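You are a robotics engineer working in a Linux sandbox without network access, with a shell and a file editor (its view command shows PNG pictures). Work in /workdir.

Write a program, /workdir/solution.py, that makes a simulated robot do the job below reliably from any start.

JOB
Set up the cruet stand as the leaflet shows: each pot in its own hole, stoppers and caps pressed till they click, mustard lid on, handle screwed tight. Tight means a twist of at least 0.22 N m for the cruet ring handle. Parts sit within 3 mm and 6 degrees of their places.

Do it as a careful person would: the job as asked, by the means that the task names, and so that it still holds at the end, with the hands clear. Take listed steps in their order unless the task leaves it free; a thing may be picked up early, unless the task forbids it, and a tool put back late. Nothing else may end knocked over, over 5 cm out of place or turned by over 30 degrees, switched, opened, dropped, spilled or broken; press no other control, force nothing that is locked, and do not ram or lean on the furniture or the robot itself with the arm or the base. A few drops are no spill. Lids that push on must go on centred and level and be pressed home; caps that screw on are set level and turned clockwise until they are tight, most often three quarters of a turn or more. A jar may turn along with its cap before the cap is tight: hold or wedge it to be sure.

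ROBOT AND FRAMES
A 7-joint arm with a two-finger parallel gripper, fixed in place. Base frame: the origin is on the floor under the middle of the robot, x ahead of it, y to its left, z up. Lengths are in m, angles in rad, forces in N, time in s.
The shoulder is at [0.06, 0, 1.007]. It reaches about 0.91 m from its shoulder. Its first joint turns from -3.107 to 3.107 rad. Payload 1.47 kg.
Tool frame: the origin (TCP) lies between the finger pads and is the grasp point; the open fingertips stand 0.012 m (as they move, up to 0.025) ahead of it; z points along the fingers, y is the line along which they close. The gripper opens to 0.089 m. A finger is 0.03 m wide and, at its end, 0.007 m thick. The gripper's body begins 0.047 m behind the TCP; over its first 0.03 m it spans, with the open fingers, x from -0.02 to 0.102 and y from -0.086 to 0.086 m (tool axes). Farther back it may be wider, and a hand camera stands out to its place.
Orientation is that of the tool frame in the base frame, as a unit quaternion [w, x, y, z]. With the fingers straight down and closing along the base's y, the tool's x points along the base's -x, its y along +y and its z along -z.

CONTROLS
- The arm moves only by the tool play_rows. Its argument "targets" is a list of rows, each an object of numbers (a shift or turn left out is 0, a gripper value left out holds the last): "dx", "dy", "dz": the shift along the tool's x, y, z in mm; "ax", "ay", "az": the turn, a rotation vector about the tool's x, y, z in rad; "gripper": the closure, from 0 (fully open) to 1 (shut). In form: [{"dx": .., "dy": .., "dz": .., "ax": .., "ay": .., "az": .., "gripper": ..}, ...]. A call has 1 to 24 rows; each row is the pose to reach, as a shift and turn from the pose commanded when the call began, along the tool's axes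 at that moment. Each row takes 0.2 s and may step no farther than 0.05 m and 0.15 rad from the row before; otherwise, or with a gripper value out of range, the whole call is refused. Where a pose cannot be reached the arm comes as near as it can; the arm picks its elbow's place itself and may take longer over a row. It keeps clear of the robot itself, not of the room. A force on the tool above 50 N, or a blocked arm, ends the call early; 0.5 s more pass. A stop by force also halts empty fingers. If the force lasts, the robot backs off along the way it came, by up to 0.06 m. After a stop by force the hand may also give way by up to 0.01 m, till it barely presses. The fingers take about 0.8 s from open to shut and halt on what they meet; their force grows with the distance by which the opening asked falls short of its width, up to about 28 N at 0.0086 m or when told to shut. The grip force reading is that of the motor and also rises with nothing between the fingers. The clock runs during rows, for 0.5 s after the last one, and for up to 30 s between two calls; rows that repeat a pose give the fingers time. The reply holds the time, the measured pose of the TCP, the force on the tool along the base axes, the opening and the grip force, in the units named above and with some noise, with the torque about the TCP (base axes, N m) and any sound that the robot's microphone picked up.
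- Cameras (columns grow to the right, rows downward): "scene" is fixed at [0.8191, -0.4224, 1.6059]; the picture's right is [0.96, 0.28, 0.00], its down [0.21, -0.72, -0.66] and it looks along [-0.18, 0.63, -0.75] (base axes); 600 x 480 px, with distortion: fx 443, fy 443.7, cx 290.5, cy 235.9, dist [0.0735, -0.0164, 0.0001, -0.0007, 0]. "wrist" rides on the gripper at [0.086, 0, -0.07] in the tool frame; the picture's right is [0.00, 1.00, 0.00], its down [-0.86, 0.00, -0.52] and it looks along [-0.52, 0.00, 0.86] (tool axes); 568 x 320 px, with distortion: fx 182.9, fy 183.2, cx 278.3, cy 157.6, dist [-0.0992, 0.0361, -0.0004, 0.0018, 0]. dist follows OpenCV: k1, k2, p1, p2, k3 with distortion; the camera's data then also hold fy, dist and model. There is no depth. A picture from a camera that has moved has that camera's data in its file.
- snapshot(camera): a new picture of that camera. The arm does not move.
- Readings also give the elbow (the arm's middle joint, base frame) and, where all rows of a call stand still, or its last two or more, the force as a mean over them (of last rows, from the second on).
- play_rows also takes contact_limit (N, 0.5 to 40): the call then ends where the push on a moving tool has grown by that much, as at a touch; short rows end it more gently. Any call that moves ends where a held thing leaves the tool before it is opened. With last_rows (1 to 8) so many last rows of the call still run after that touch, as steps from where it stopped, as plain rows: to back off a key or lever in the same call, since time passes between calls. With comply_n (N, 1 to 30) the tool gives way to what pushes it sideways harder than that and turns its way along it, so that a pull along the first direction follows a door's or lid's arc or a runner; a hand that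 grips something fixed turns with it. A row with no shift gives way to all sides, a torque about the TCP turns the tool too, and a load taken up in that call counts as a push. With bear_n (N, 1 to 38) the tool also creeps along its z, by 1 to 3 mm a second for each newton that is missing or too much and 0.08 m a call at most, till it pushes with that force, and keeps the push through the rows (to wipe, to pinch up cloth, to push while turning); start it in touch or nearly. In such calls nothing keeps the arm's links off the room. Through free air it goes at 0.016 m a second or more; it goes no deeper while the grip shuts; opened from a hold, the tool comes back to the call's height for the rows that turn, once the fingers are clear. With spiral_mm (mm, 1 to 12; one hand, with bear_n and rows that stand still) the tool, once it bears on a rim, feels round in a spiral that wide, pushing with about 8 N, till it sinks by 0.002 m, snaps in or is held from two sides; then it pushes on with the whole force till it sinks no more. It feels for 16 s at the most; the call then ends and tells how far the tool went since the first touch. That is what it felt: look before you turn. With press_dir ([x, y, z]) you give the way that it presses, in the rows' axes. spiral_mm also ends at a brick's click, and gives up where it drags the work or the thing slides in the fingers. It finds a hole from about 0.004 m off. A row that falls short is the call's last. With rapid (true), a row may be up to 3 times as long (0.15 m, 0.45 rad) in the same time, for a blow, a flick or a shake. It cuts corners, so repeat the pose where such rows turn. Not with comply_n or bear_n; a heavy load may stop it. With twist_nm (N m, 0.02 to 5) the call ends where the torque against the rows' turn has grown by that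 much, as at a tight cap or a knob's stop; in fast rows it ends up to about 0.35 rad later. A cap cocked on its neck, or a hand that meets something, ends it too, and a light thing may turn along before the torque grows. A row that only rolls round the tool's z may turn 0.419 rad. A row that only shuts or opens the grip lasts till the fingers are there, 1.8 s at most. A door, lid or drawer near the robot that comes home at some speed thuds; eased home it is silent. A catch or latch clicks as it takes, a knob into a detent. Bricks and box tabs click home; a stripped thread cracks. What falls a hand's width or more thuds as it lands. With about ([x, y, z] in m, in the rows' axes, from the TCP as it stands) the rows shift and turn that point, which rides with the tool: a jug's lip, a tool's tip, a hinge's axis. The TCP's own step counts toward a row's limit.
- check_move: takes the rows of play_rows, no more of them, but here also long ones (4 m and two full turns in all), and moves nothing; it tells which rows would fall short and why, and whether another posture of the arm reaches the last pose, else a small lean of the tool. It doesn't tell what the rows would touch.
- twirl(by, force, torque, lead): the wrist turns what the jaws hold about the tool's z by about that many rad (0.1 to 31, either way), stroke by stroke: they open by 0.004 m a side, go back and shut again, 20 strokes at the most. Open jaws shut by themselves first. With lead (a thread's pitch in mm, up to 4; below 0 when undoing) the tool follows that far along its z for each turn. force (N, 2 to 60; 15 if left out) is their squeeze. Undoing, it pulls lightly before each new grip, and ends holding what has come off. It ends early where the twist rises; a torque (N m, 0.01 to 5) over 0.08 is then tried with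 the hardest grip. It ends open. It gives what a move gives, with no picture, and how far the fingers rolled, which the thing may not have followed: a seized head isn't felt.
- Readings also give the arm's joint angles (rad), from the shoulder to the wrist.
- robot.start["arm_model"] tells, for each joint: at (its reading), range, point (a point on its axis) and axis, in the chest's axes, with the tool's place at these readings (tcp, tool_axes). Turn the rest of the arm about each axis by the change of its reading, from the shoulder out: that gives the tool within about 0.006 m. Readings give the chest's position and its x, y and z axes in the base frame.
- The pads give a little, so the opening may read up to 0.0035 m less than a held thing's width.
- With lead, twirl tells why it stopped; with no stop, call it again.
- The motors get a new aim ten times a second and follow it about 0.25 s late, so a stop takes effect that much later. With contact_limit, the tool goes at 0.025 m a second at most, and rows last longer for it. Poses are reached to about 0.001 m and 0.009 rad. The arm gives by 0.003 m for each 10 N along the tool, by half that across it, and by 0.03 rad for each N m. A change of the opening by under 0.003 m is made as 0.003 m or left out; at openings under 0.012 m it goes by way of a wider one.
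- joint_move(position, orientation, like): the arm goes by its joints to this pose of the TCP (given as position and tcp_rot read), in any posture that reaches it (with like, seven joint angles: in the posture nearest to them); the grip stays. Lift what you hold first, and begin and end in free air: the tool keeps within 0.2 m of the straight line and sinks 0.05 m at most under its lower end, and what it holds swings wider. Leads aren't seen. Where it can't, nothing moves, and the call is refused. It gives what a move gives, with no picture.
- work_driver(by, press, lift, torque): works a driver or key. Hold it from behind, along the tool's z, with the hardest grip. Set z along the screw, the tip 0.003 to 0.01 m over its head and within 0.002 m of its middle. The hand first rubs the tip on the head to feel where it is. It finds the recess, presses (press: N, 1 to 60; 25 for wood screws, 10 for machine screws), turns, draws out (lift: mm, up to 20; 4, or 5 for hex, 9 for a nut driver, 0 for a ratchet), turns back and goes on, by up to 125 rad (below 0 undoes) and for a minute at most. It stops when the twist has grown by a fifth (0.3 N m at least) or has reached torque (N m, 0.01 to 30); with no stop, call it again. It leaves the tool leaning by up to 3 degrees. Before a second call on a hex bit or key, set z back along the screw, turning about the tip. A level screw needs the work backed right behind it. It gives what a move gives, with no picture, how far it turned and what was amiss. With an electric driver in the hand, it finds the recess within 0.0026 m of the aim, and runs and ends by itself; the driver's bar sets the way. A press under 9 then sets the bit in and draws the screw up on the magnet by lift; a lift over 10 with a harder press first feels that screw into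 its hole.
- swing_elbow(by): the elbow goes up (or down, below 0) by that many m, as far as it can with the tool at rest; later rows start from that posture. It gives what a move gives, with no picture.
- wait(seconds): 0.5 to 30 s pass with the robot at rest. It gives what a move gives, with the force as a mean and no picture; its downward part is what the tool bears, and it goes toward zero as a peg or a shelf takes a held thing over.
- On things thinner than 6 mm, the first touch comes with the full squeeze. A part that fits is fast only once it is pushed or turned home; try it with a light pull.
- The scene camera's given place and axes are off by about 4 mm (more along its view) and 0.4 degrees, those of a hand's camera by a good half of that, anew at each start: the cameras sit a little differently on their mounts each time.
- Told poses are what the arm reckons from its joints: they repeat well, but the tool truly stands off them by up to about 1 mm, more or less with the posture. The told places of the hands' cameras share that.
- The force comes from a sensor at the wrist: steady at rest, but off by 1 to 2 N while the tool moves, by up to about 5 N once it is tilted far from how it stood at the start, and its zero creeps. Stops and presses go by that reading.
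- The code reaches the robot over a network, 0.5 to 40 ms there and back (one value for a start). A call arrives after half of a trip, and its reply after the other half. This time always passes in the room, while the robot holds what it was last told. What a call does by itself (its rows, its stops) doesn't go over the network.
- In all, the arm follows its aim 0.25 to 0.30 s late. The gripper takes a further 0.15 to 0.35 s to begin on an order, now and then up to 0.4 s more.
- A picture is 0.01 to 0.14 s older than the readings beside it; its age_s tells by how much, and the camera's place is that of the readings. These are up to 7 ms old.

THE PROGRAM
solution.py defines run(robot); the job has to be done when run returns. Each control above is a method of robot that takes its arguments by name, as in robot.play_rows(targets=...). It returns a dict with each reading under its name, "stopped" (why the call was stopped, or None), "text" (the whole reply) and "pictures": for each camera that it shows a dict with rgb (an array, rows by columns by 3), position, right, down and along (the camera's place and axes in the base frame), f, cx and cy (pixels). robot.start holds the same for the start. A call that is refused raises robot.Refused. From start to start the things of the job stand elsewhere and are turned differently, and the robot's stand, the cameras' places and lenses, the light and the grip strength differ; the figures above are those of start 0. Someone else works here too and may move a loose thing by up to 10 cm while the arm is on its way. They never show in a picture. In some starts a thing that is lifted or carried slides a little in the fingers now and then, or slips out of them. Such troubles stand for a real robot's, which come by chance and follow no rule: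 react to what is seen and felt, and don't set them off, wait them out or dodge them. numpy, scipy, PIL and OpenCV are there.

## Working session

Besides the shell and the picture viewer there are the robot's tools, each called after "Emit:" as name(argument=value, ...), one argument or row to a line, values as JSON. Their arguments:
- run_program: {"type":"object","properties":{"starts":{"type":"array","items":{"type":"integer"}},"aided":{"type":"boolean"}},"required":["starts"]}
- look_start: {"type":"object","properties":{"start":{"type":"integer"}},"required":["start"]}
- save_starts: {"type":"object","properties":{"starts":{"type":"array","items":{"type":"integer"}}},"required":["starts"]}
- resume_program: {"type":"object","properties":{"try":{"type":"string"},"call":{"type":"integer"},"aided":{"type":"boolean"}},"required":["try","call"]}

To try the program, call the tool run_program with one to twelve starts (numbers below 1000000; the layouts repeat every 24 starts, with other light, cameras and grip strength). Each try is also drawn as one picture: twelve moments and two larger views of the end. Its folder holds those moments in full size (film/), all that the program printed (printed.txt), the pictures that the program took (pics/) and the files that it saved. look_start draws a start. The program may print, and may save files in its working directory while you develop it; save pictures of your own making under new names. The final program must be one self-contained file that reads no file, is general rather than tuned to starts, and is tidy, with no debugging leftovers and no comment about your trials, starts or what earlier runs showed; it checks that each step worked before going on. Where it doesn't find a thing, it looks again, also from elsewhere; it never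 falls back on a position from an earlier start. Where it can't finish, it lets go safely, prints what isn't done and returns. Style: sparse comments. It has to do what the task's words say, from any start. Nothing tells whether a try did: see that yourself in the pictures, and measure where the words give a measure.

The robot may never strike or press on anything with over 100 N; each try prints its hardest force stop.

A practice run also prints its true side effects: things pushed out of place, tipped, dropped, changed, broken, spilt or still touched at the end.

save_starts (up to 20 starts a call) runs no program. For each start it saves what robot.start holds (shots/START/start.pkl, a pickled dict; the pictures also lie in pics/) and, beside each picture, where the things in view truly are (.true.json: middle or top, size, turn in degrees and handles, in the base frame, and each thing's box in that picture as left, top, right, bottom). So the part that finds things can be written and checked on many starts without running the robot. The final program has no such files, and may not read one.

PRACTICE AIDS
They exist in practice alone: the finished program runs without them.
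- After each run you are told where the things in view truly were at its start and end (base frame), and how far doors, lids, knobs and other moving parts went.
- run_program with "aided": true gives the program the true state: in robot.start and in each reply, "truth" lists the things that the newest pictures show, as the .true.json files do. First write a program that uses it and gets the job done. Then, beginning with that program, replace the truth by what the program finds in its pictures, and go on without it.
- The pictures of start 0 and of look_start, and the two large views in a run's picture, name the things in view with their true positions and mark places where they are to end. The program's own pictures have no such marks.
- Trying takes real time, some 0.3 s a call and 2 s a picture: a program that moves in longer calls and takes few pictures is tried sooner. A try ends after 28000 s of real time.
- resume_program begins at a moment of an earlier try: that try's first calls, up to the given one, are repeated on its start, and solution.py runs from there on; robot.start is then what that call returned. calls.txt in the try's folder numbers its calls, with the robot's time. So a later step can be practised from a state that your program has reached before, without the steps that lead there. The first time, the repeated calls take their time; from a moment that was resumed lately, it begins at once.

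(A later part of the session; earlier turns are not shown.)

View /workdir/view/s0.png

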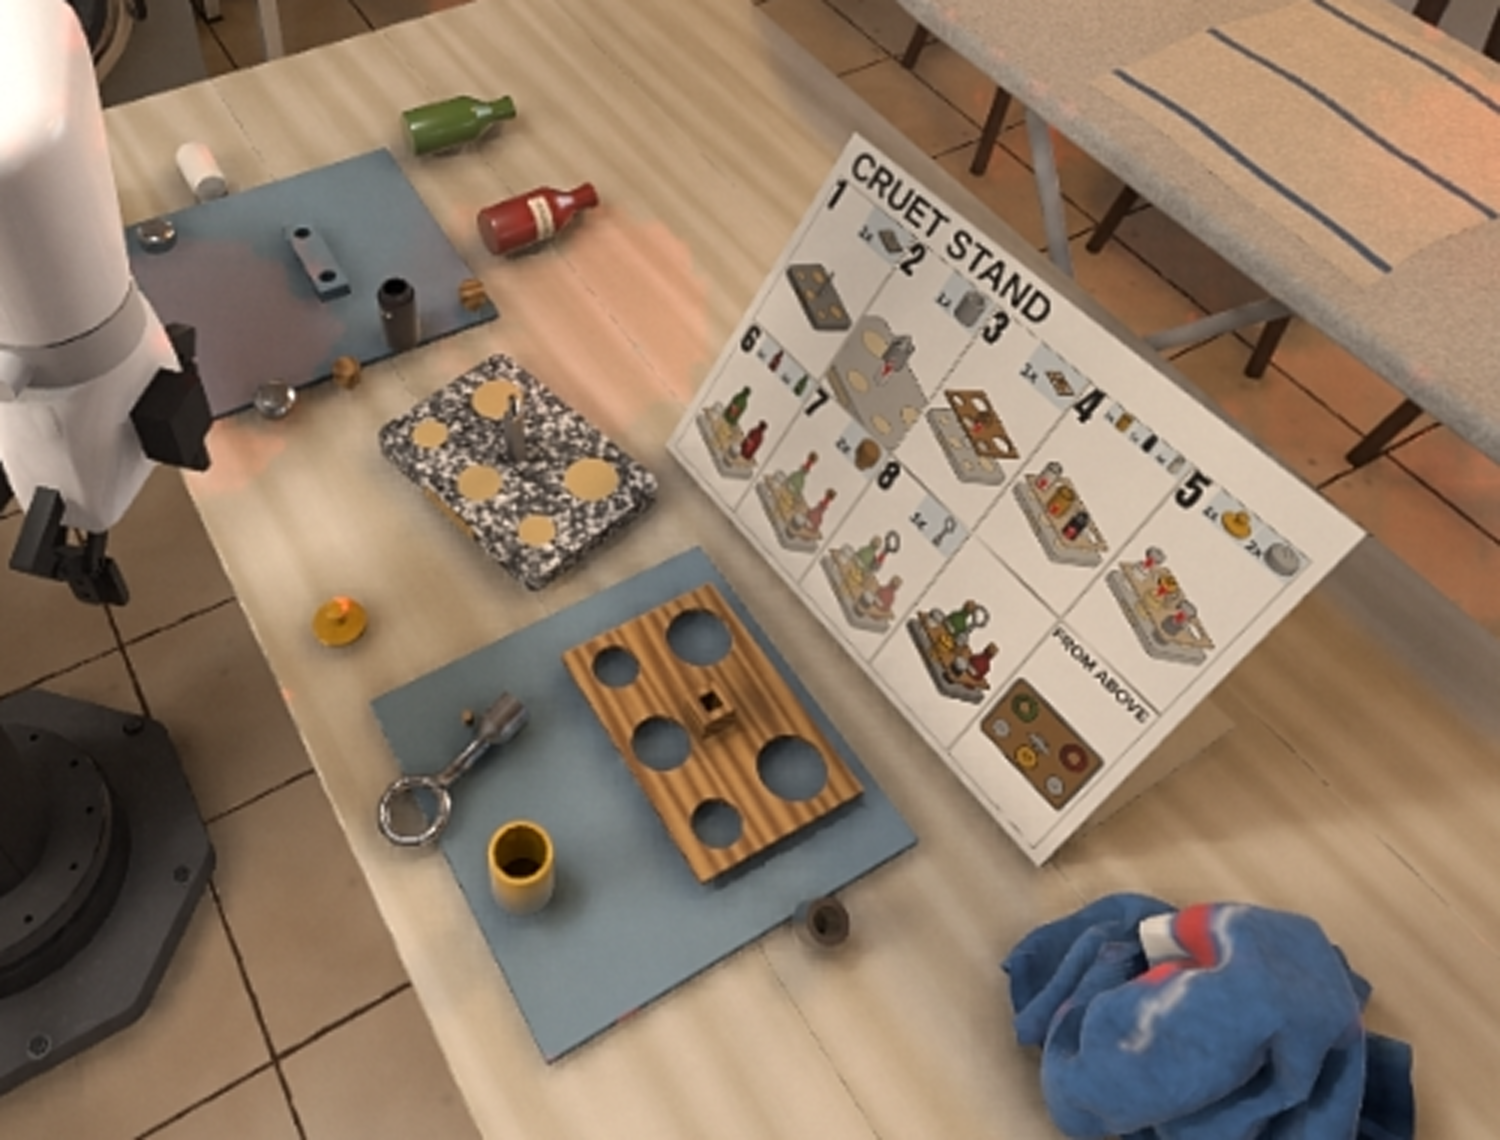

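View /workdir/view/m0.png

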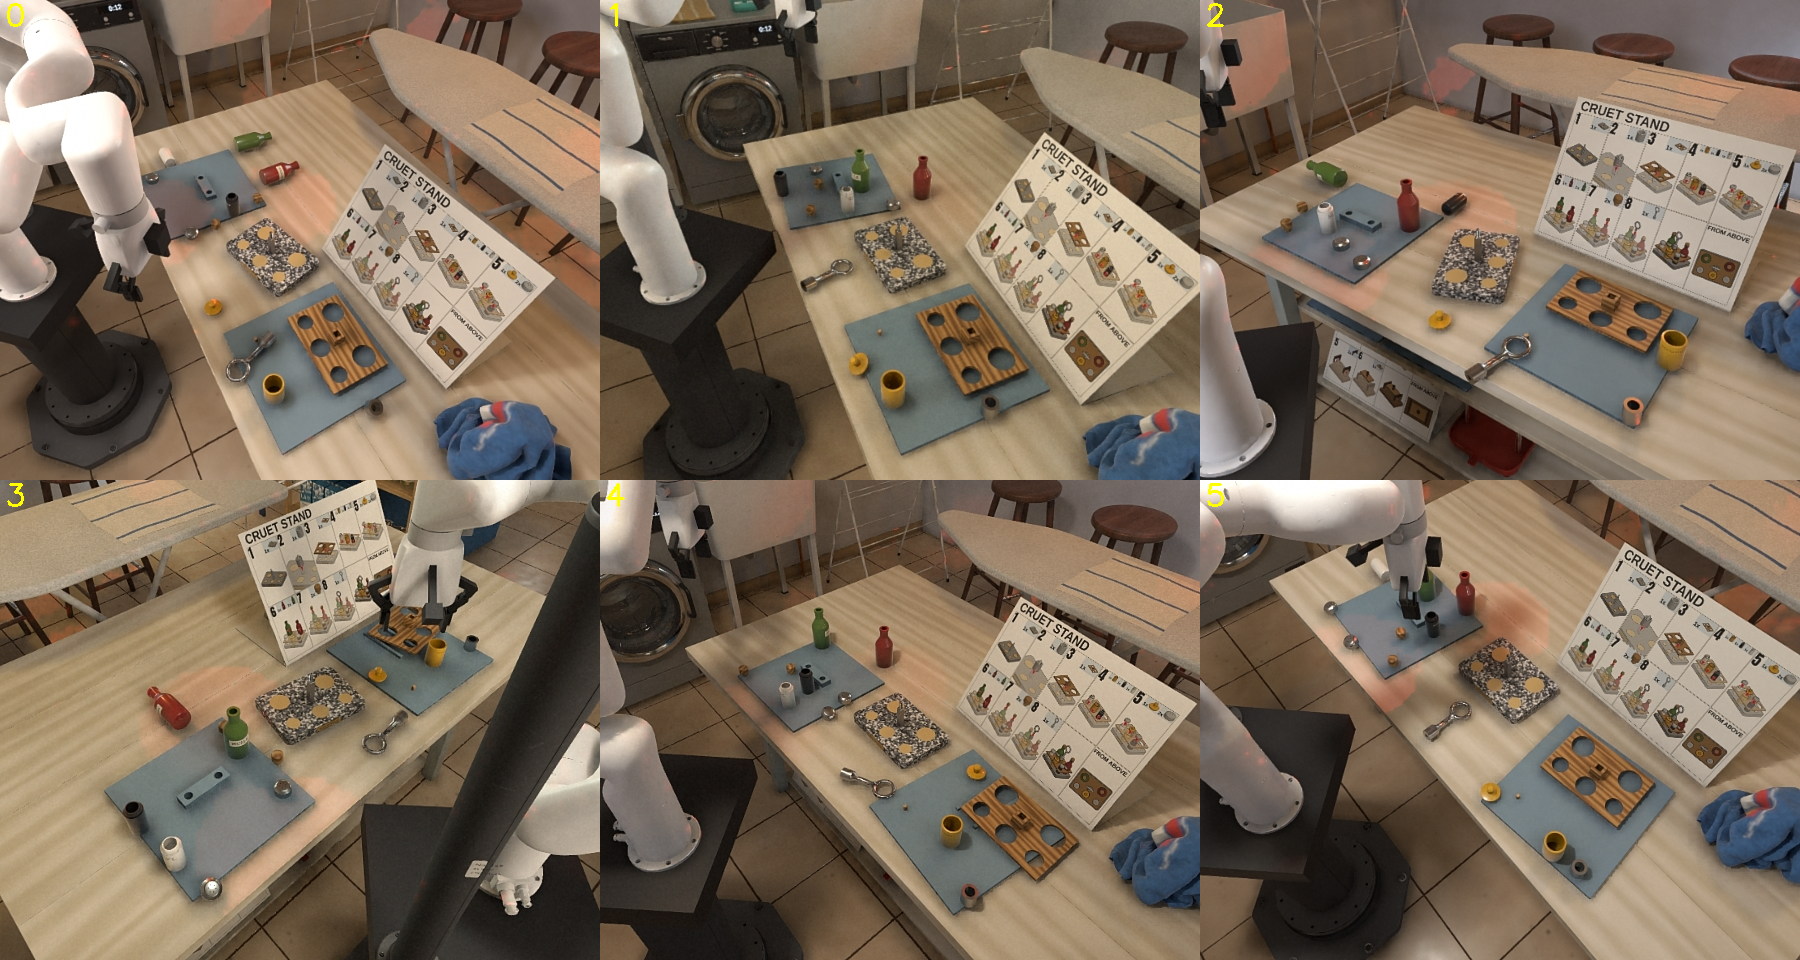

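View /workdir/view/m1.png

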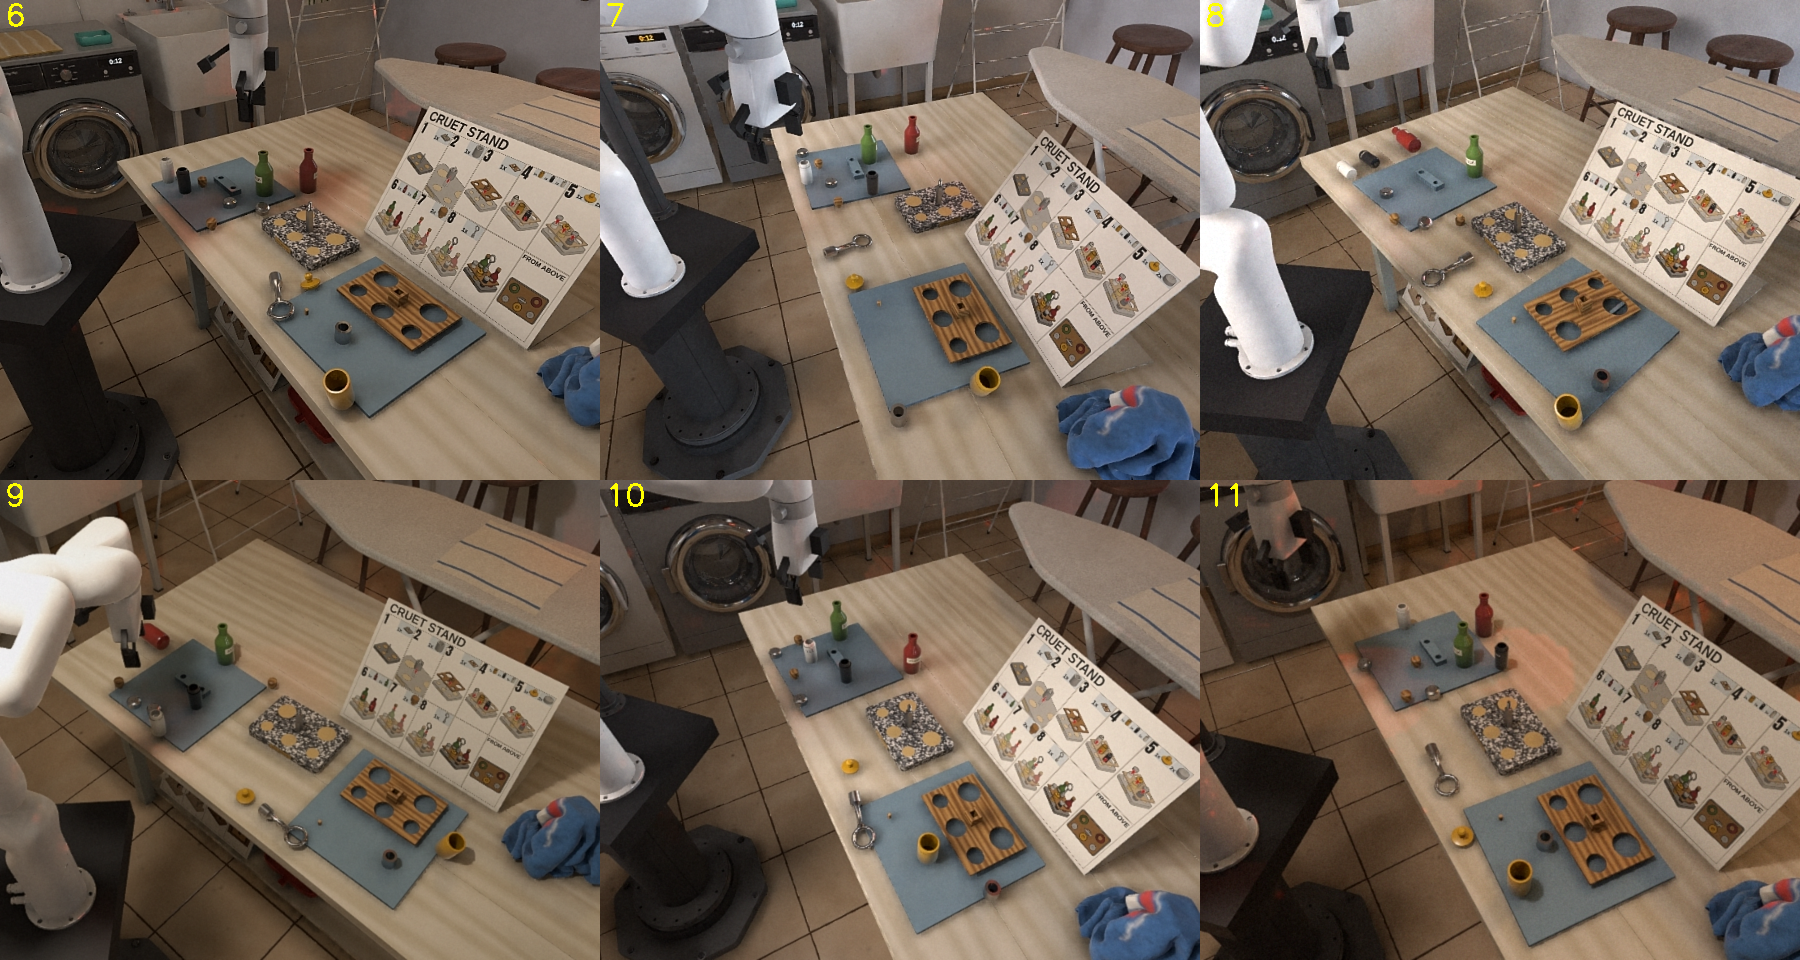

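View /workdir/view/m2.png

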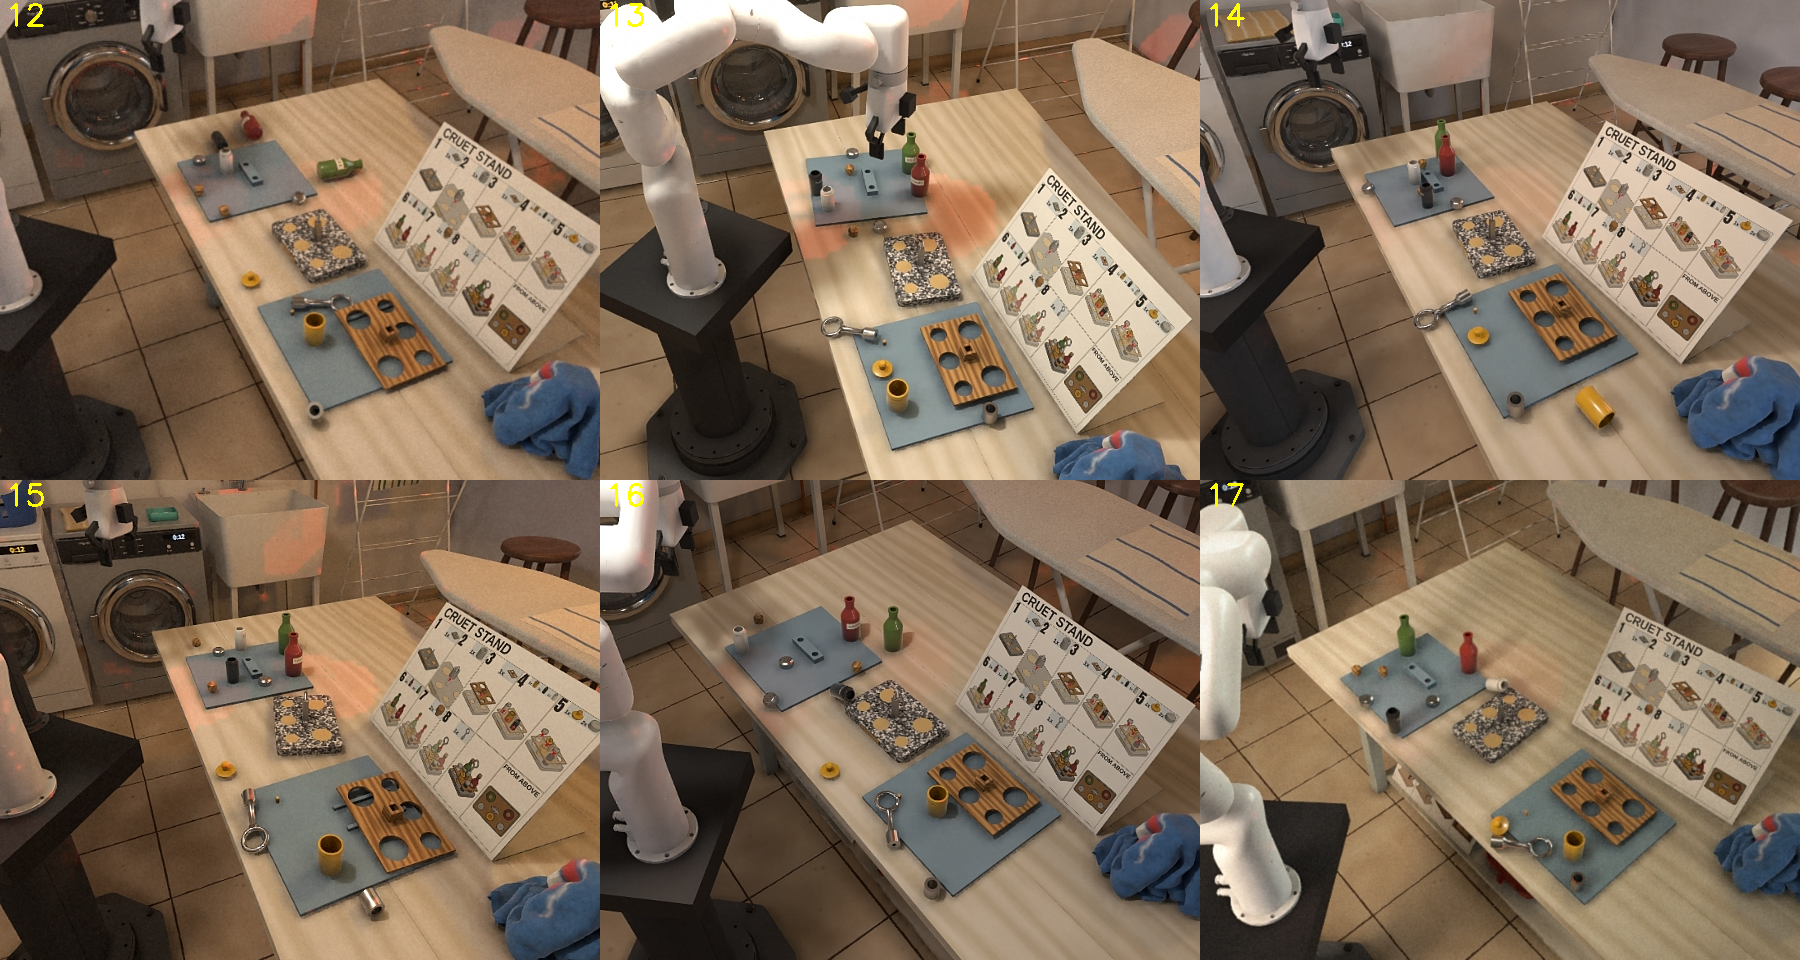

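View /workdir/view/m3.png

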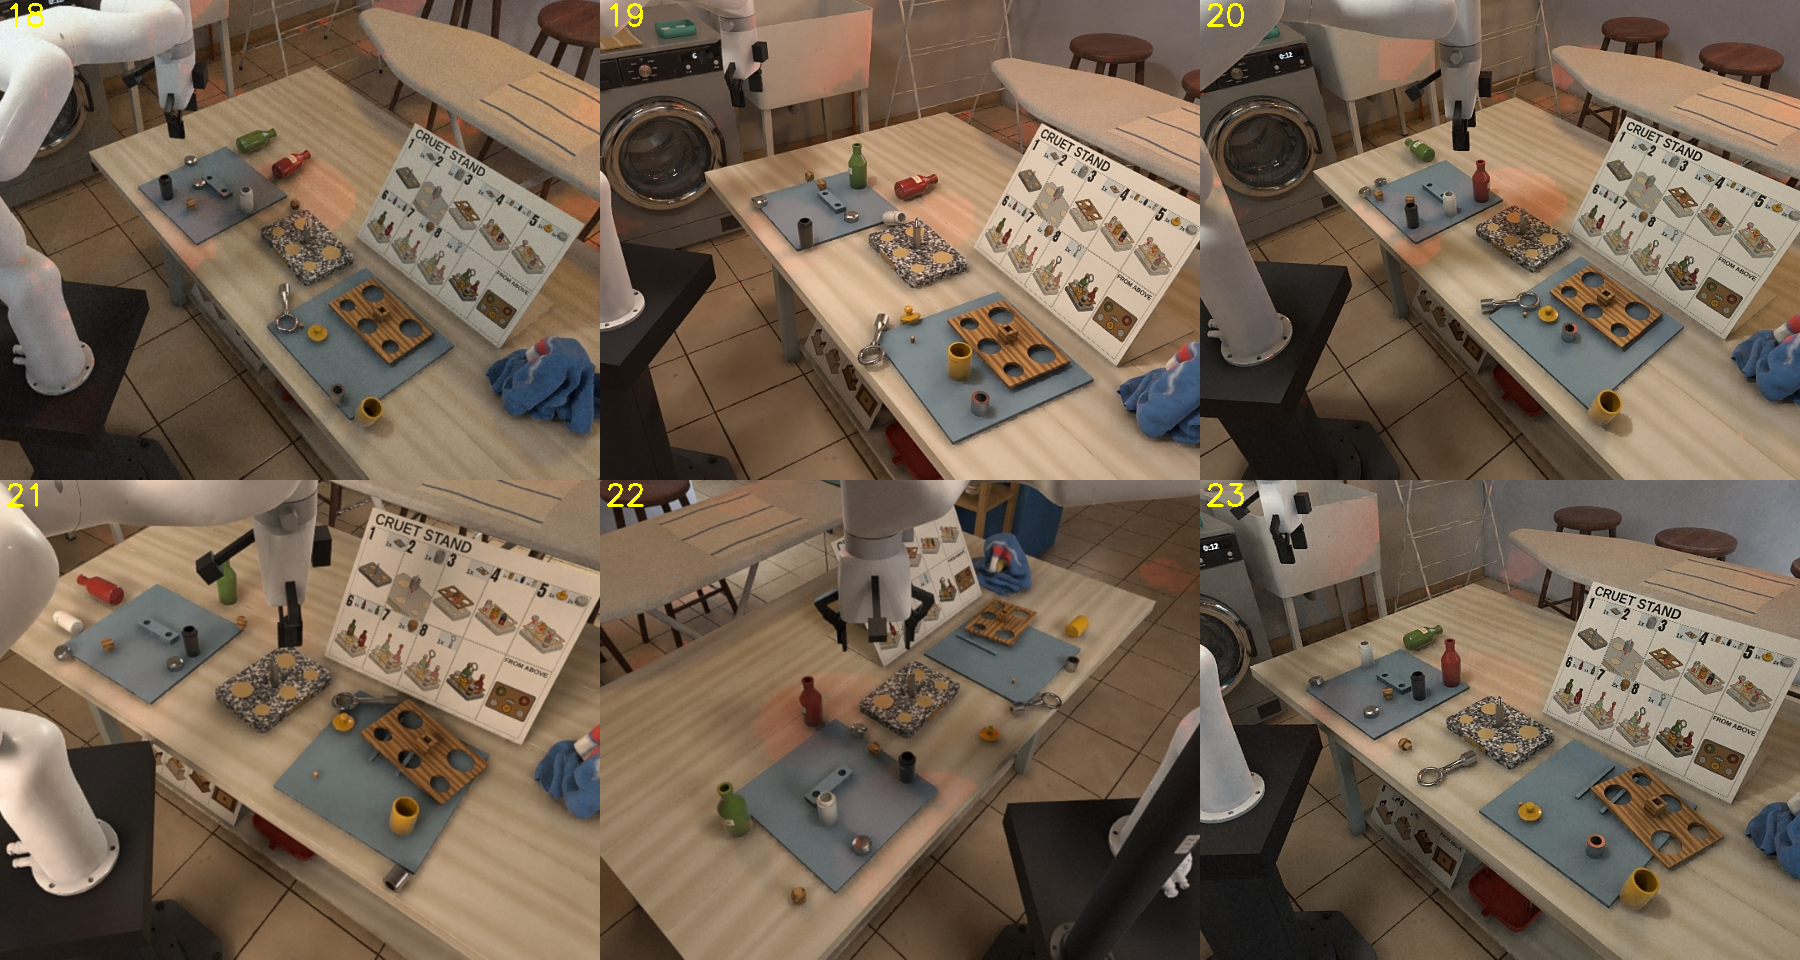

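```bash
cd /workdir; python3 -c "
import json,pickle,collections
T=collections.defaultdict(list)
for s in range(26):
    th=json.load(open(f'shots/{s}/pics/000_scene.true.json'))['things']
    for t in th: T[t['name']].append((s,t))
for n,l in T.items():
    print('==',n, set(tuple(t['size']) for s,t in l), set(k for s,t in l for k in t))
    print(' | '.join(f\"{s}:{t['centre'][0]:.2f},{t['centre'][1]:.2f},{t['centre'][2]:.3f} y{t['yaw']:.0f} t{t['tilt']}\" for s,t in l))
"
```

```text
== cruet stand foot {(0.2, 0.14, 0.098)} {'foot_top_z', 'centre', 'tilt', 'yaw', 'box', 'name', 'size'}
0:0.59,0.22,0.789 y-31 t0 | 1:0.47,0.25,0.789 y-43 t0 | 2:0.48,0.31,0.789 y67 t0 | 3:0.40,0.32,0.789 y-55 t0 | 4:0.48,0.33,0.789 y-49 t0 | 5:0.51,0.34,0.789 y-45 t0 | 6:0.58,0.23,0.789 y-45 t0 | 7:0.55,0.49,0.789 y47 t0 | 8:0.47,0.36,0.789 y-50 t0 | 9:0.54,0.38,0.789 y-41 t0 | 10:0.63,0.33,0.789 y-44 t0 | 11:0.49,0.39,0.789 y-47 t0 | 12:0.60,0.35,0.789 y-44 t0 | 13:0.49,0.25,0.789 y-53 t0 | 14:0.59,0.28,0.789 y-51 t0 | 15:0.48,0.40,0.789 y-63 t0 | 16:0.45,0.34,0.789 y-43 t0 | 17:0.48,0.46,0.789 y-132 t0 | 18:0.50,0.40,0.789 y-49 t0 | 19:0.60,0.31,0.789 y-48 t0 | 20:0.56,0.34,0.789 y-42 t0 | 21:0.41,0.31,0.789 y37 t0 | 22:0.45,0.37,0.789 y-43 t0 | 23:0.56,0.18,0.789 y-47 t0 | 24:0.59,0.22,0.789 y-31 t0 | 25:0.47,0.25,0.789 y-43 t0
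== cruet spacer sleeve {(0.028, 0.028, 0.028)} {'foot_top_z', 'centre', 'tilt', 'yaw', 'box', 'name', 'size'}
0:0.89,-0.08,0.758 y-79 t20 | 1:0.74,-0.05,0.762 y-159 t0 | 2:0.63,-0.09,0.762 y-179 t0 | 3:0.60,-0.06,0.762 y-163 t0 | 4:0.63,-0.07,0.762 y-153 t0 | 5:0.66,-0.09,0.762 y-83 t0 | 6:0.69,-0.07,0.762 y60 t0 | 7:0.69,-0.07,0.754 y-121 t0 | 8:0.64,-0.01,0.762 y-72 t0 | 9:0.69,0.03,0.762 y0 t0 | 10:0.89,0.01,0.762 y-180 t0 | 11:0.62,0.14,0.762 y117 t0 | 12:0.74,-0.07,0.758 y68 t23 | 13:0.77,-0.03,0.762 y100 t0 | 14:0.76,-0.12,0.762 y150 t0 | 15:0.73,0.02,0.753 y-134 t90 | 16:0.57,-0.05,0.754 y-78 t0 | 17:0.65,0.05,0.762 y152 t0 | 18:0.61,0.01,0.762 y38 t0 | 19:0.78,-0.10,0.762 y67 t0 | 20:0.67,0.05,0.762 y116 t0 | 21:0.54,-0.11,0.753 y-51 t90 | 22:0.54,-0.02,0.754 y-145 t0 | 23:0.70,-0.14,0.762 y39 t0 | 24:0.89,-0.08,0.758 y-79 t20 | 25:0.74,-0.05,0.762 y-159 t0
== cruet gallery plate {(0.188, 0.129, 0.03)} {'foot_top_z', 'centre', 'tilt', 'yaw', 'box', 'name', 'size'}
0:0.79,0.03,0.771 y-45 t0 | 1:0.68,0.07,0.771 y-45 t0 | 2:0.68,0.13,0.771 y-46 t0 | 3:0.68,0.08,0.768 y-34 t4 | 4:0.73,0.08,0.768 y-46 t4 | 5:0.70,0.11,0.771 y-38 t0 | 6:0.78,0.03,0.771 y-42 t0 | 7:0.72,0.17,0.771 y-45 t0 | 8:0.62,0.15,0.771 y-142 t0 | 9:0.72,0.17,0.771 y-44 t0 | 10:0.82,0.14,0.771 y-45 t0 | 11:0.69,0.20,0.771 y-50 t0 | 12:0.82,0.13,0.770 y135 t4 | 13:0.68,0.07,0.771 y-45 t0 | 14:0.79,0.10,0.771 y-45 t0 | 15:0.73,0.19,0.770 y133 t4 | 16:0.65,0.18,0.771 y-44 t0 | 17:0.71,0.25,0.771 y-45 t0 | 18:0.68,0.20,0.771 y-45 t0 | 19:0.81,0.06,0.771 y-49 t0 | 20:0.74,0.14,0.771 y-44 t0 | 21:0.65,0.11,0.770 y-57 t4 | 22:0.72,0.11,0.766 y146 t4 | 23:0.82,-0.06,0.766 y120 t4 | 24:0.79,0.03,0.771 y-45 t0 | 25:0.68,0.07,0.771 y-45 t0
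== stoneware oil cruet {(0.047, 0.047, 0.114)} {'foot_top_z', 'centre', 'tilt', 'yaw', 'box', 'name', 'size'}
0:0.40,0.62,0.763 y131 t90 | 1:0.29,0.45,0.805 y-33 t0 | 2:0.17,0.73,0.763 y-139 t90 | 3:0.27,0.46,0.805 y-59 t0 | 4:0.24,0.65,0.805 y95 t0 | 5:0.28,0.59,0.805 y141 t0 | 6:0.43,0.39,0.805 y-54 t0 | 7:0.29,0.61,0.805 y147 t0 | 8:0.34,0.61,0.805 y-41 t0 | 9:0.36,0.64,0.805 y62 t0 | 10:0.34,0.60,0.805 y100 t0 | 11:0.33,0.57,0.805 y-48 t0 | 12:0.57,0.64,0.763 y-53 t90 | 13:0.31,0.56,0.805 y46 t0 | 14:0.33,0.62,0.805 y170 t0 | 15:0.30,0.71,0.805 y-105 t0 | 16:0.41,0.60,0.797 y-161 t0 | 17:0.22,0.71,0.805 y163 t0 | 18:0.31,0.78,0.763 y134 t90 | 19:0.39,0.58,0.805 y-78 t0 | 20:0.22,0.72,0.763 y46 t90 | 21:0.34,0.62,0.797 y137 t0 | 22:0.14,0.70,0.797 y-134 t0 | 23:0.36,0.59,0.764 y-45 t90 | 24:0.40,0.62,0.763 y131 t90 | 25:0.29,0.45,0.805 y-33 t0
== stoneware vinegar cruet {(0.047, 0.047, 0.114)} {'foot_top_z', 'centre', 'tilt', 'yaw', 'box', 'name', 'size'}
0:0.52,0.51,0.763 y-44 t90 | 1:0.45,0.49,0.797 y142 t0 | 2:0.35,0.47,0.805 y124 t0 | 3:0.37,0.62,0.763 y134 t90 | 4:0.42,0.59,0.797 y-147 t0 | 5:0.39,0.55,0.805 y-134 t0 | 6:0.54,0.45,0.797 y101 t0 | 7:0.38,0.72,0.797 y112 t0 | 8:0.11,0.75,0.763 y44 t90 | 9:0.16,0.74,0.763 y-136 t90 | 10:0.57,0.55,0.797 y37 t0 | 11:0.34,0.70,0.797 y123 t0 | 12:0.27,0.76,0.763 y38 t90 | 13:0.38,0.49,0.805 y-7 t0 | 14:0.37,0.54,0.805 y-105 t0 | 15:0.37,0.60,0.805 y75 t0 | 16:0.31,0.61,0.805 y43 t0 | 17:0.39,0.65,0.805 y140 t0 | 18:0.42,0.69,0.763 y-38 t90 | 19:0.54,0.59,0.763 y-41 t90 | 20:0.44,0.50,0.805 y107 t0 | 21:0.04,0.67,0.763 y-131 t90 | 22:0.40,0.58,0.797 y-171 t0 | 23:0.45,0.37,0.805 y-144 t0 | 24:0.52,0.51,0.763 y-44 t90 | 25:0.45,0.49,0.797 y142 t0
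== china salt pot {(0.033, 0.033, 0.064)} {'foot_top_z', 'centre', 'tilt', 'yaw', 'box', 'name', 'size'}
0:0.18,0.48,0.756 y-135 t90 | 1:0.30,0.35,0.780 y80 t0 | 2:0.18,0.49,0.780 y57 t0 | 3:0.03,0.53,0.780 y-97 t0 | 4:0.20,0.39,0.780 y-43 t0 | 5:0.14,0.66,0.757 y-141 t90 | 6:0.17,0.41,0.780 y-133 t0 | 7:0.18,0.44,0.780 y-73 t0 | 8:-0.01,0.58,0.756 y46 t90 | 9:0.21,0.40,0.780 y131 t0 | 10:0.30,0.48,0.780 y29 t0 | 11:0.14,0.66,0.780 y134 t0 | 12:0.30,0.54,0.780 y-136 t0 | 13:0.20,0.33,0.780 y-59 t0 | 14:0.31,0.46,0.780 y-63 t0 | 15:0.18,0.67,0.780 y95 t0 | 16:0.06,0.53,0.780 y-93 t0 | 17:0.47,0.57,0.770 y-139 t57 | 18:0.34,0.51,0.780 y-148 t0 | 19:0.53,0.41,0.768 y-130 t62 | 20:0.37,0.42,0.780 y-171 t0 | 21:-0.02,0.56,0.757 y44 t90 | 22:0.14,0.54,0.780 y148 t0 | 23:0.23,0.46,0.780 y-72 t0 | 24:0.18,0.48,0.756 y-135 t90 | 25:0.30,0.35,0.780 y80 t0
== china pepper pot {(0.033, 0.033, 0.064)} {'foot_top_z', 'centre', 'tilt', 'yaw', 'box', 'name', 'size'}
0:0.45,0.33,0.780 y-41 t0 | 1:0.11,0.35,0.780 y-178 t0 | 2:0.46,0.54,0.756 y-44 t90 | 3:0.10,0.61,0.780 y170 t0 | 4:0.24,0.45,0.780 y-176 t0 | 5:0.32,0.46,0.780 y66 t0 | 6:0.23,0.36,0.780 y144 t0 | 7:0.37,0.47,0.780 y-95 t0 | 8:0.03,0.64,0.756 y51 t90 | 9:0.29,0.48,0.780 y-168 t0 | 10:0.42,0.44,0.780 y-158 t0 | 11:0.42,0.58,0.780 y-41 t0 | 12:0.22,0.66,0.756 y42 t90 | 13:0.14,0.37,0.780 y79 t0 | 14:0.39,0.37,0.780 y-45 t0 | 15:0.24,0.51,0.780 y177 t0 | 16:0.33,0.40,0.767 y-120 t64 | 17:0.23,0.43,0.780 y86 t0 | 18:0.13,0.52,0.780 y-139 t0 | 19:0.35,0.29,0.780 y-108 t0 | 20:0.28,0.37,0.780 y159 t0 | 21:0.25,0.44,0.780 y111 t0 | 22:0.23,0.40,0.780 y-158 t0 | 23:0.38,0.31,0.780 y-96 t0 | 24:0.45,0.33,0.780 y-41 t0 | 25:0.11,0.35,0.780 y-178 t0
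== stoneware mustard pot {(0.04, 0.04, 0.054)} {'foot_top_z', 'centre', 'tilt', 'yaw', 'box', 'name', 'size'}
0:0.70,-0.11,0.775 y112 t0 | 1:0.59,-0.09,0.775 y-161 t0 | 2:0.74,0.00,0.775 y-35 t0 | 3:0.55,0.04,0.775 y-47 t0 | 4:0.60,0.04,0.775 y-51 t0 | 5:0.61,-0.05,0.775 y-127 t0 | 6:0.70,-0.19,0.771 y-109 t16 | 7:0.80,0.04,0.771 y-38 t18 | 8:0.59,-0.08,0.771 y119 t16 | 9:0.81,0.05,0.771 y-172 t19 | 10:0.76,0.04,0.775 y-45 t0 | 11:0.59,0.05,0.775 y-139 t0 | 12:0.69,0.09,0.775 y170 t0 | 13:0.60,-0.09,0.775 y-1 t0 | 14:0.88,-0.08,0.760 y50 t90 | 15:0.66,0.06,0.775 y-55 t0 | 16:0.56,0.12,0.775 y-58 t0 | 17:0.64,0.12,0.775 y-140 t0 | 18:0.67,-0.03,0.771 y23 t17 | 19:0.74,-0.03,0.775 y-49 t0 | 20:0.72,-0.11,0.771 y-132 t14 | 21:0.57,-0.02,0.775 y-127 t0 | 22:0.67,-0.07,0.760 y45 t90 | 23:0.75,-0.23,0.771 y54 t14 | 24:0.70,-0.11,0.775 y112 t0 | 25:0.59,-0.09,0.775 y-161 t0
== mustard pot lid {(0.04, 0.04, 0.028)} {'foot_top_z', 'centre', 'tilt', 'yaw', 'box', 'name', 'size'}
0:0.51,0.04,0.754 y36 t0 | 1:0.51,-0.05,0.759 y133 t31 | 2:0.38,0.17,0.754 y-81 t0 | 3:0.49,0.17,0.762 y-134 t0 | 4:0.66,0.21,0.762 y-151 t0 | 5:0.49,0.05,0.762 y-150 t0 | 6:0.61,0.06,0.759 y-51 t23 | 7:0.48,0.17,0.754 y-11 t0 | 8:0.42,0.18,0.754 y60 t0 | 9:0.41,0.21,0.754 y-110 t0 | 10:0.54,0.19,0.754 y-120 t0 | 11:0.47,0.12,0.754 y-9 t0 | 12:0.51,0.19,0.754 y-14 t0 | 13:0.55,-0.03,0.762 y-45 t0 | 14:0.65,0.00,0.762 y-45 t0 | 15:0.39,0.20,0.754 y-85 t0 | 16:0.34,0.19,0.754 y33 t0 | 17:0.49,0.17,0.759 y-131 t25 | 18:0.55,0.14,0.762 y-40 t0 | 19:0.63,0.10,0.759 y-41 t25 | 20:0.62,0.10,0.762 y79 t0 | 21:0.52,0.20,0.762 y-135 t0 | 22:0.33,0.22,0.754 y110 t0 | 23:0.60,-0.07,0.762 y100 t0 | 24:0.51,0.04,0.754 y36 t0 | 25:0.51,-0.05,0.759 y133 t31
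== cruet stopper {(0.024, 0.024, 0.028)} {'foot_top_z', 'centre', 'tilt', 'yaw', 'box', 'name', 'size'}
0:0.42,0.27,0.754 y140 t0 | 0:0.49,0.38,0.762 y40 t0 | 1:0.19,0.41,0.762 y153 t0 | 1:0.22,0.30,0.762 y-176 t0 | 2:0.10,0.51,0.762 y-121 t0 | 2:0.12,0.58,0.754 y33 t0 | 3:0.25,0.38,0.754 y102 t0 | 3:0.32,0.49,0.762 y148 t0 | 4:0.06,0.50,0.762 y69 t0 | 4:0.18,0.52,0.762 y131 t0 | 5:0.24,0.35,0.762 y180 t0 | 5:0.24,0.44,0.762 y-63 t0 | 6:0.35,0.22,0.754 y87 t0 | 6:0.27,0.40,0.762 y-72 t0 | 7:0.17,0.51,0.762 y-104 t0 | 7:0.31,0.39,0.754 y37 t0 | 8:0.17,0.38,0.754 y-57 t0 | 8:0.33,0.40,0.754 y154 t180 | 9:0.48,0.54,0.754 y159 t0 | 9:0.10,0.55,0.762 y-171 t0 | 10:0.24,0.53,0.762 y-101 t0 | 10:0.29,0.40,0.762 y-50 t0 | 11:0.25,0.41,0.762 y-32 t0 | 11:0.23,0.52,0.762 y-58 t0 | 12:0.28,0.42,0.762 y30 t0 | 12:0.37,0.37,0.762 y-129 t0 | 13:0.18,0.47,0.762 y-50 t0 | 13:0.30,0.28,0.754 y46 t180 | 14:0.35,0.41,0.762 y-110 t0 | 14:0.30,0.54,0.762 y138 t0 | 15:0.22,0.44,0.762 y137 t0 | 15:0.04,0.65,0.752 y-142 t92 | 16:0.34,0.49,0.762 y85 t0 | 16:0.06,0.64,0.754 y128 t180 | 17:0.18,0.61,0.762 y-63 t0 | 17:0.11,0.61,0.762 y-62 t0 | 18:0.20,0.48,0.762 y43 t0 | 18:0.45,0.54,0.754 y126 t180 | 19:0.31,0.53,0.762 y-54 t0 | 19:0.26,0.58,0.754 y150 t0 | 20:0.17,0.47,0.762 y-113 t0 | 20:0.26,0.45,0.762 y3 t0 | 21:0.36,0.50,0.762 y-26 t0 | 21:0.08,0.47,0.762 y20 t0 | 22:0.29,0.46,0.762 y-147 t0 | 22:0.00,0.59,0.754 y-48 t180 | 23:0.31,0.30,0.762 y20 t0 | 23:0.37,0.13,0.752 y-134 t92 | 24:0.42,0.27,0.754 y140 t0 | 24:0.49,0.38,0.762 y40 t0 | 25:0.19,0.41,0.762 y153 t0 | 25:0.22,0.30,0.762 y-176 t0
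== shaker cap {(0.034, 0.034, 0.018)} {'foot_top_z', 'centre', 'tilt', 'yaw', 'box', 'name', 'size'}
0:0.37,0.23,0.754 y-52 t19 | 0:0.18,0.38,0.757 y-44 t0 | 1:0.40,0.41,0.757 y-166 t0 | 1:0.14,0.47,0.757 y174 t0 | 2:0.21,0.43,0.757 y48 t0 | 2:0.25,0.35,0.757 y15 t0 | 3:0.18,0.36,0.757 y-71 t0 | 3:-0.01,0.47,0.755 y-85 t22 | 4:0.34,0.42,0.757 y42 t0 | 4:0.31,0.37,0.755 y-103 t21 | 5:0.12,0.41,0.754 y-134 t17 | 5:0.05,0.52,0.754 y-32 t19 | 6:0.45,0.31,0.753 y96 t16 | 6:0.36,0.32,0.757 y-38 t0 | 7:0.09,0.55,0.757 y149 t0 | 7:0.24,0.45,0.757 y121 t0 | 8:0.12,0.48,0.757 y13 t0 | 8:0.25,0.38,0.755 y137 t23 | 9:0.20,0.46,0.757 y-39 t0 | 9:0.14,0.49,0.757 y-105 t0 | 10:0.20,0.47,0.757 y130 t0 | 10:0.34,0.33,0.757 y111 t0 | 11:0.30,0.45,0.757 y-128 t0 | 11:0.11,0.49,0.755 y-45 t21 | 12:0.21,0.56,0.757 y-136 t0 | 12:0.51,0.49,0.755 y-148 t22 | 13:0.15,0.55,0.757 y-70 t0 | 13:0.35,0.33,0.749 y21 t0 | 14:0.20,0.39,0.754 y-58 t18 | 14:0.46,0.40,0.757 y-59 t0 | 15:0.13,0.62,0.757 y43 t0 | 15:0.32,0.53,0.757 y-51 t0 | 16:0.17,0.36,0.755 y-44 t25 | 16:0.17,0.49,0.757 y87 t0 | 17:0.15,0.52,0.757 y-146 t0 | 17:0.31,0.52,0.757 y-174 t0 | 18:0.19,0.57,0.757 y103 t0 | 18:0.15,0.67,0.757 y-125 t0 | 19:0.18,0.43,0.757 y-134 t0 | 19:0.42,0.41,0.757 y99 t0 | 20:0.12,0.50,0.755 y-81 t24 | 20:0.15,0.55,0.754 y-133 t18 | 21:-0.02,0.47,0.754 y-169 t18 | 21:0.21,0.40,0.757 y-132 t0 | 22:0.35,0.49,0.756 y157 t26 | 22:0.08,0.49,0.757 y96 t0 | 23:0.28,0.24,0.757 y127 t0 | 23:0.12,0.38,0.755 y165 t23 | 24:0.37,0.23,0.754 y-52 t19 | 24:0.18,0.38,0.757 y-44 t0 | 25:0.40,0.41,0.757 y-166 t0 | 25:0.14,0.47,0.757 y174 t0
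== cruet ring handle {(0.053, 0.025, 0.125)} {'foot_top_z', 'centre', 'tilt', 'yaw', 'box', 'name', 'size'}
0:0.63,-0.05,0.756 y-28 t97 | 1:0.35,0.13,0.749 y153 t95 | 2:0.47,0.06,0.754 y118 t88 | 3:0.33,0.16,0.749 y-130 t95 | 4:0.43,0.16,0.752 y69 t90 | 5:0.38,0.22,0.749 y139 t95 | 6:0.56,0.01,0.754 y20 t89 | 7:0.41,0.26,0.749 y147 t95 | 8:0.33,0.23,0.749 y-46 t95 | 9:0.49,0.12,0.754 y42 t89 | 10:0.61,0.07,0.753 y32 t95 | 11:0.39,0.24,0.749 y38 t95 | 12:0.67,0.17,0.757 y113 t95 | 13:0.44,0.02,0.754 y-82 t100 | 14:0.56,0.04,0.754 y-42 t100 | 15:0.50,0.09,0.755 y30 t98 | 16:0.47,0.09,0.754 y-164 t90 | 17:0.54,0.13,0.754 y84 t89 | 18:0.48,0.20,0.754 y11 t89 | 19:0.58,0.01,0.754 y2 t90 | 20:0.55,0.12,0.754 y104 t90 | 21:0.57,0.24,0.756 y-103 t97 | 22:0.41,0.10,0.749 y17 t95 | 23:0.45,0.06,0.749 y-58 t95 | 24:0.63,-0.05,0.756 y-28 t97 | 25:0.35,0.13,0.749 y153 t95
== cruet gallery board {(0.27, 0.28, 0.02)} {'foot_top_z', 'centre', 'tilt', 'yaw', 'box', 'name', 'size'}
0:0.75,-0.01,0.750 y-45 t0 | 3:0.58,0.09,0.750 y-47 t0 | 21:0.57,0.09,0.750 y-44 t0
== cruet pot board {(0.27, 0.28, 0.022)} {'foot_top_z', 'centre', 'tilt', 'yaw', 'box', 'name', 'size'}
1:0.22,0.43,0.751 y-52 t0 | 2:0.24,0.50,0.751 y-45 t0 | 4:0.24,0.50,0.751 y-45 t0 | 5:0.24,0.51,0.751 y-49 t0 | 6:0.32,0.39,0.751 y-43 t0 | 8:0.21,0.55,0.751 y-41 t0 | 9:0.27,0.53,0.751 y-45 t0 | 10:0.37,0.48,0.751 y-42 t0 | 11:0.24,0.57,0.751 y-45 t0 | 12:0.35,0.54,0.751 y-46 t0 | 13:0.23,0.46,0.751 y-52 t0 | 14:0.34,0.46,0.751 y-45 t0 | 15:0.25,0.57,0.751 y-47 t0 | 16:0.20,0.53,0.751 y-45 t0 | 18:0.23,0.56,0.751 y-42 t0 | 19:0.34,0.46,0.751 y-45 t0 | 20:0.31,0.50,0.751 y-45 t0 | 22:0.20,0.53,0.751 y-45 t0 | 23:0.30,0.35,0.751 y-45 t0 | 24:0.33,0.39,0.751 y-46 t0 | 25:0.22,0.43,0.751 y-52 t0
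== cruet stand leaflet {(0.42, 0.193, 0.265)} {'foot_top_z', 'centre', 'tilt', 'yaw', 'box', 'name', 'size'}
3:0.74,0.29,0.873 y-46 t0 | 21:0.74,0.32,0.873 y-43 t0
```

Emit:
look_start(
  start=2,
)

```text
clock: 0.0
position: [0.0368, 0.4911, 1.0335]
tcp_rot: [0.0, 0.0, 1.0, 0.0]
ft_force: [0.0, 0.0, 0.0]
moment: [0.0, 0.0, 0.0]
gripper_width: 0.0887
grasp_force: 0.1
joint angles: [1.607, 0.042, 0.012, 1.801, 0.0, 1.3, -1.524]
elbow: [0.0571, 0.065, 1.2981]
chest position: [0.0001, -0.0, 1.0067]
chest axes: [[1.0, -0.0002, 0.0], [0.0002, 1.0, 0.0], [0.0, 0.0, 1.0]]
pictures: runs/003_start2/pics/000_scene.png, runs/003_start2/pics/000_wrist.png
```

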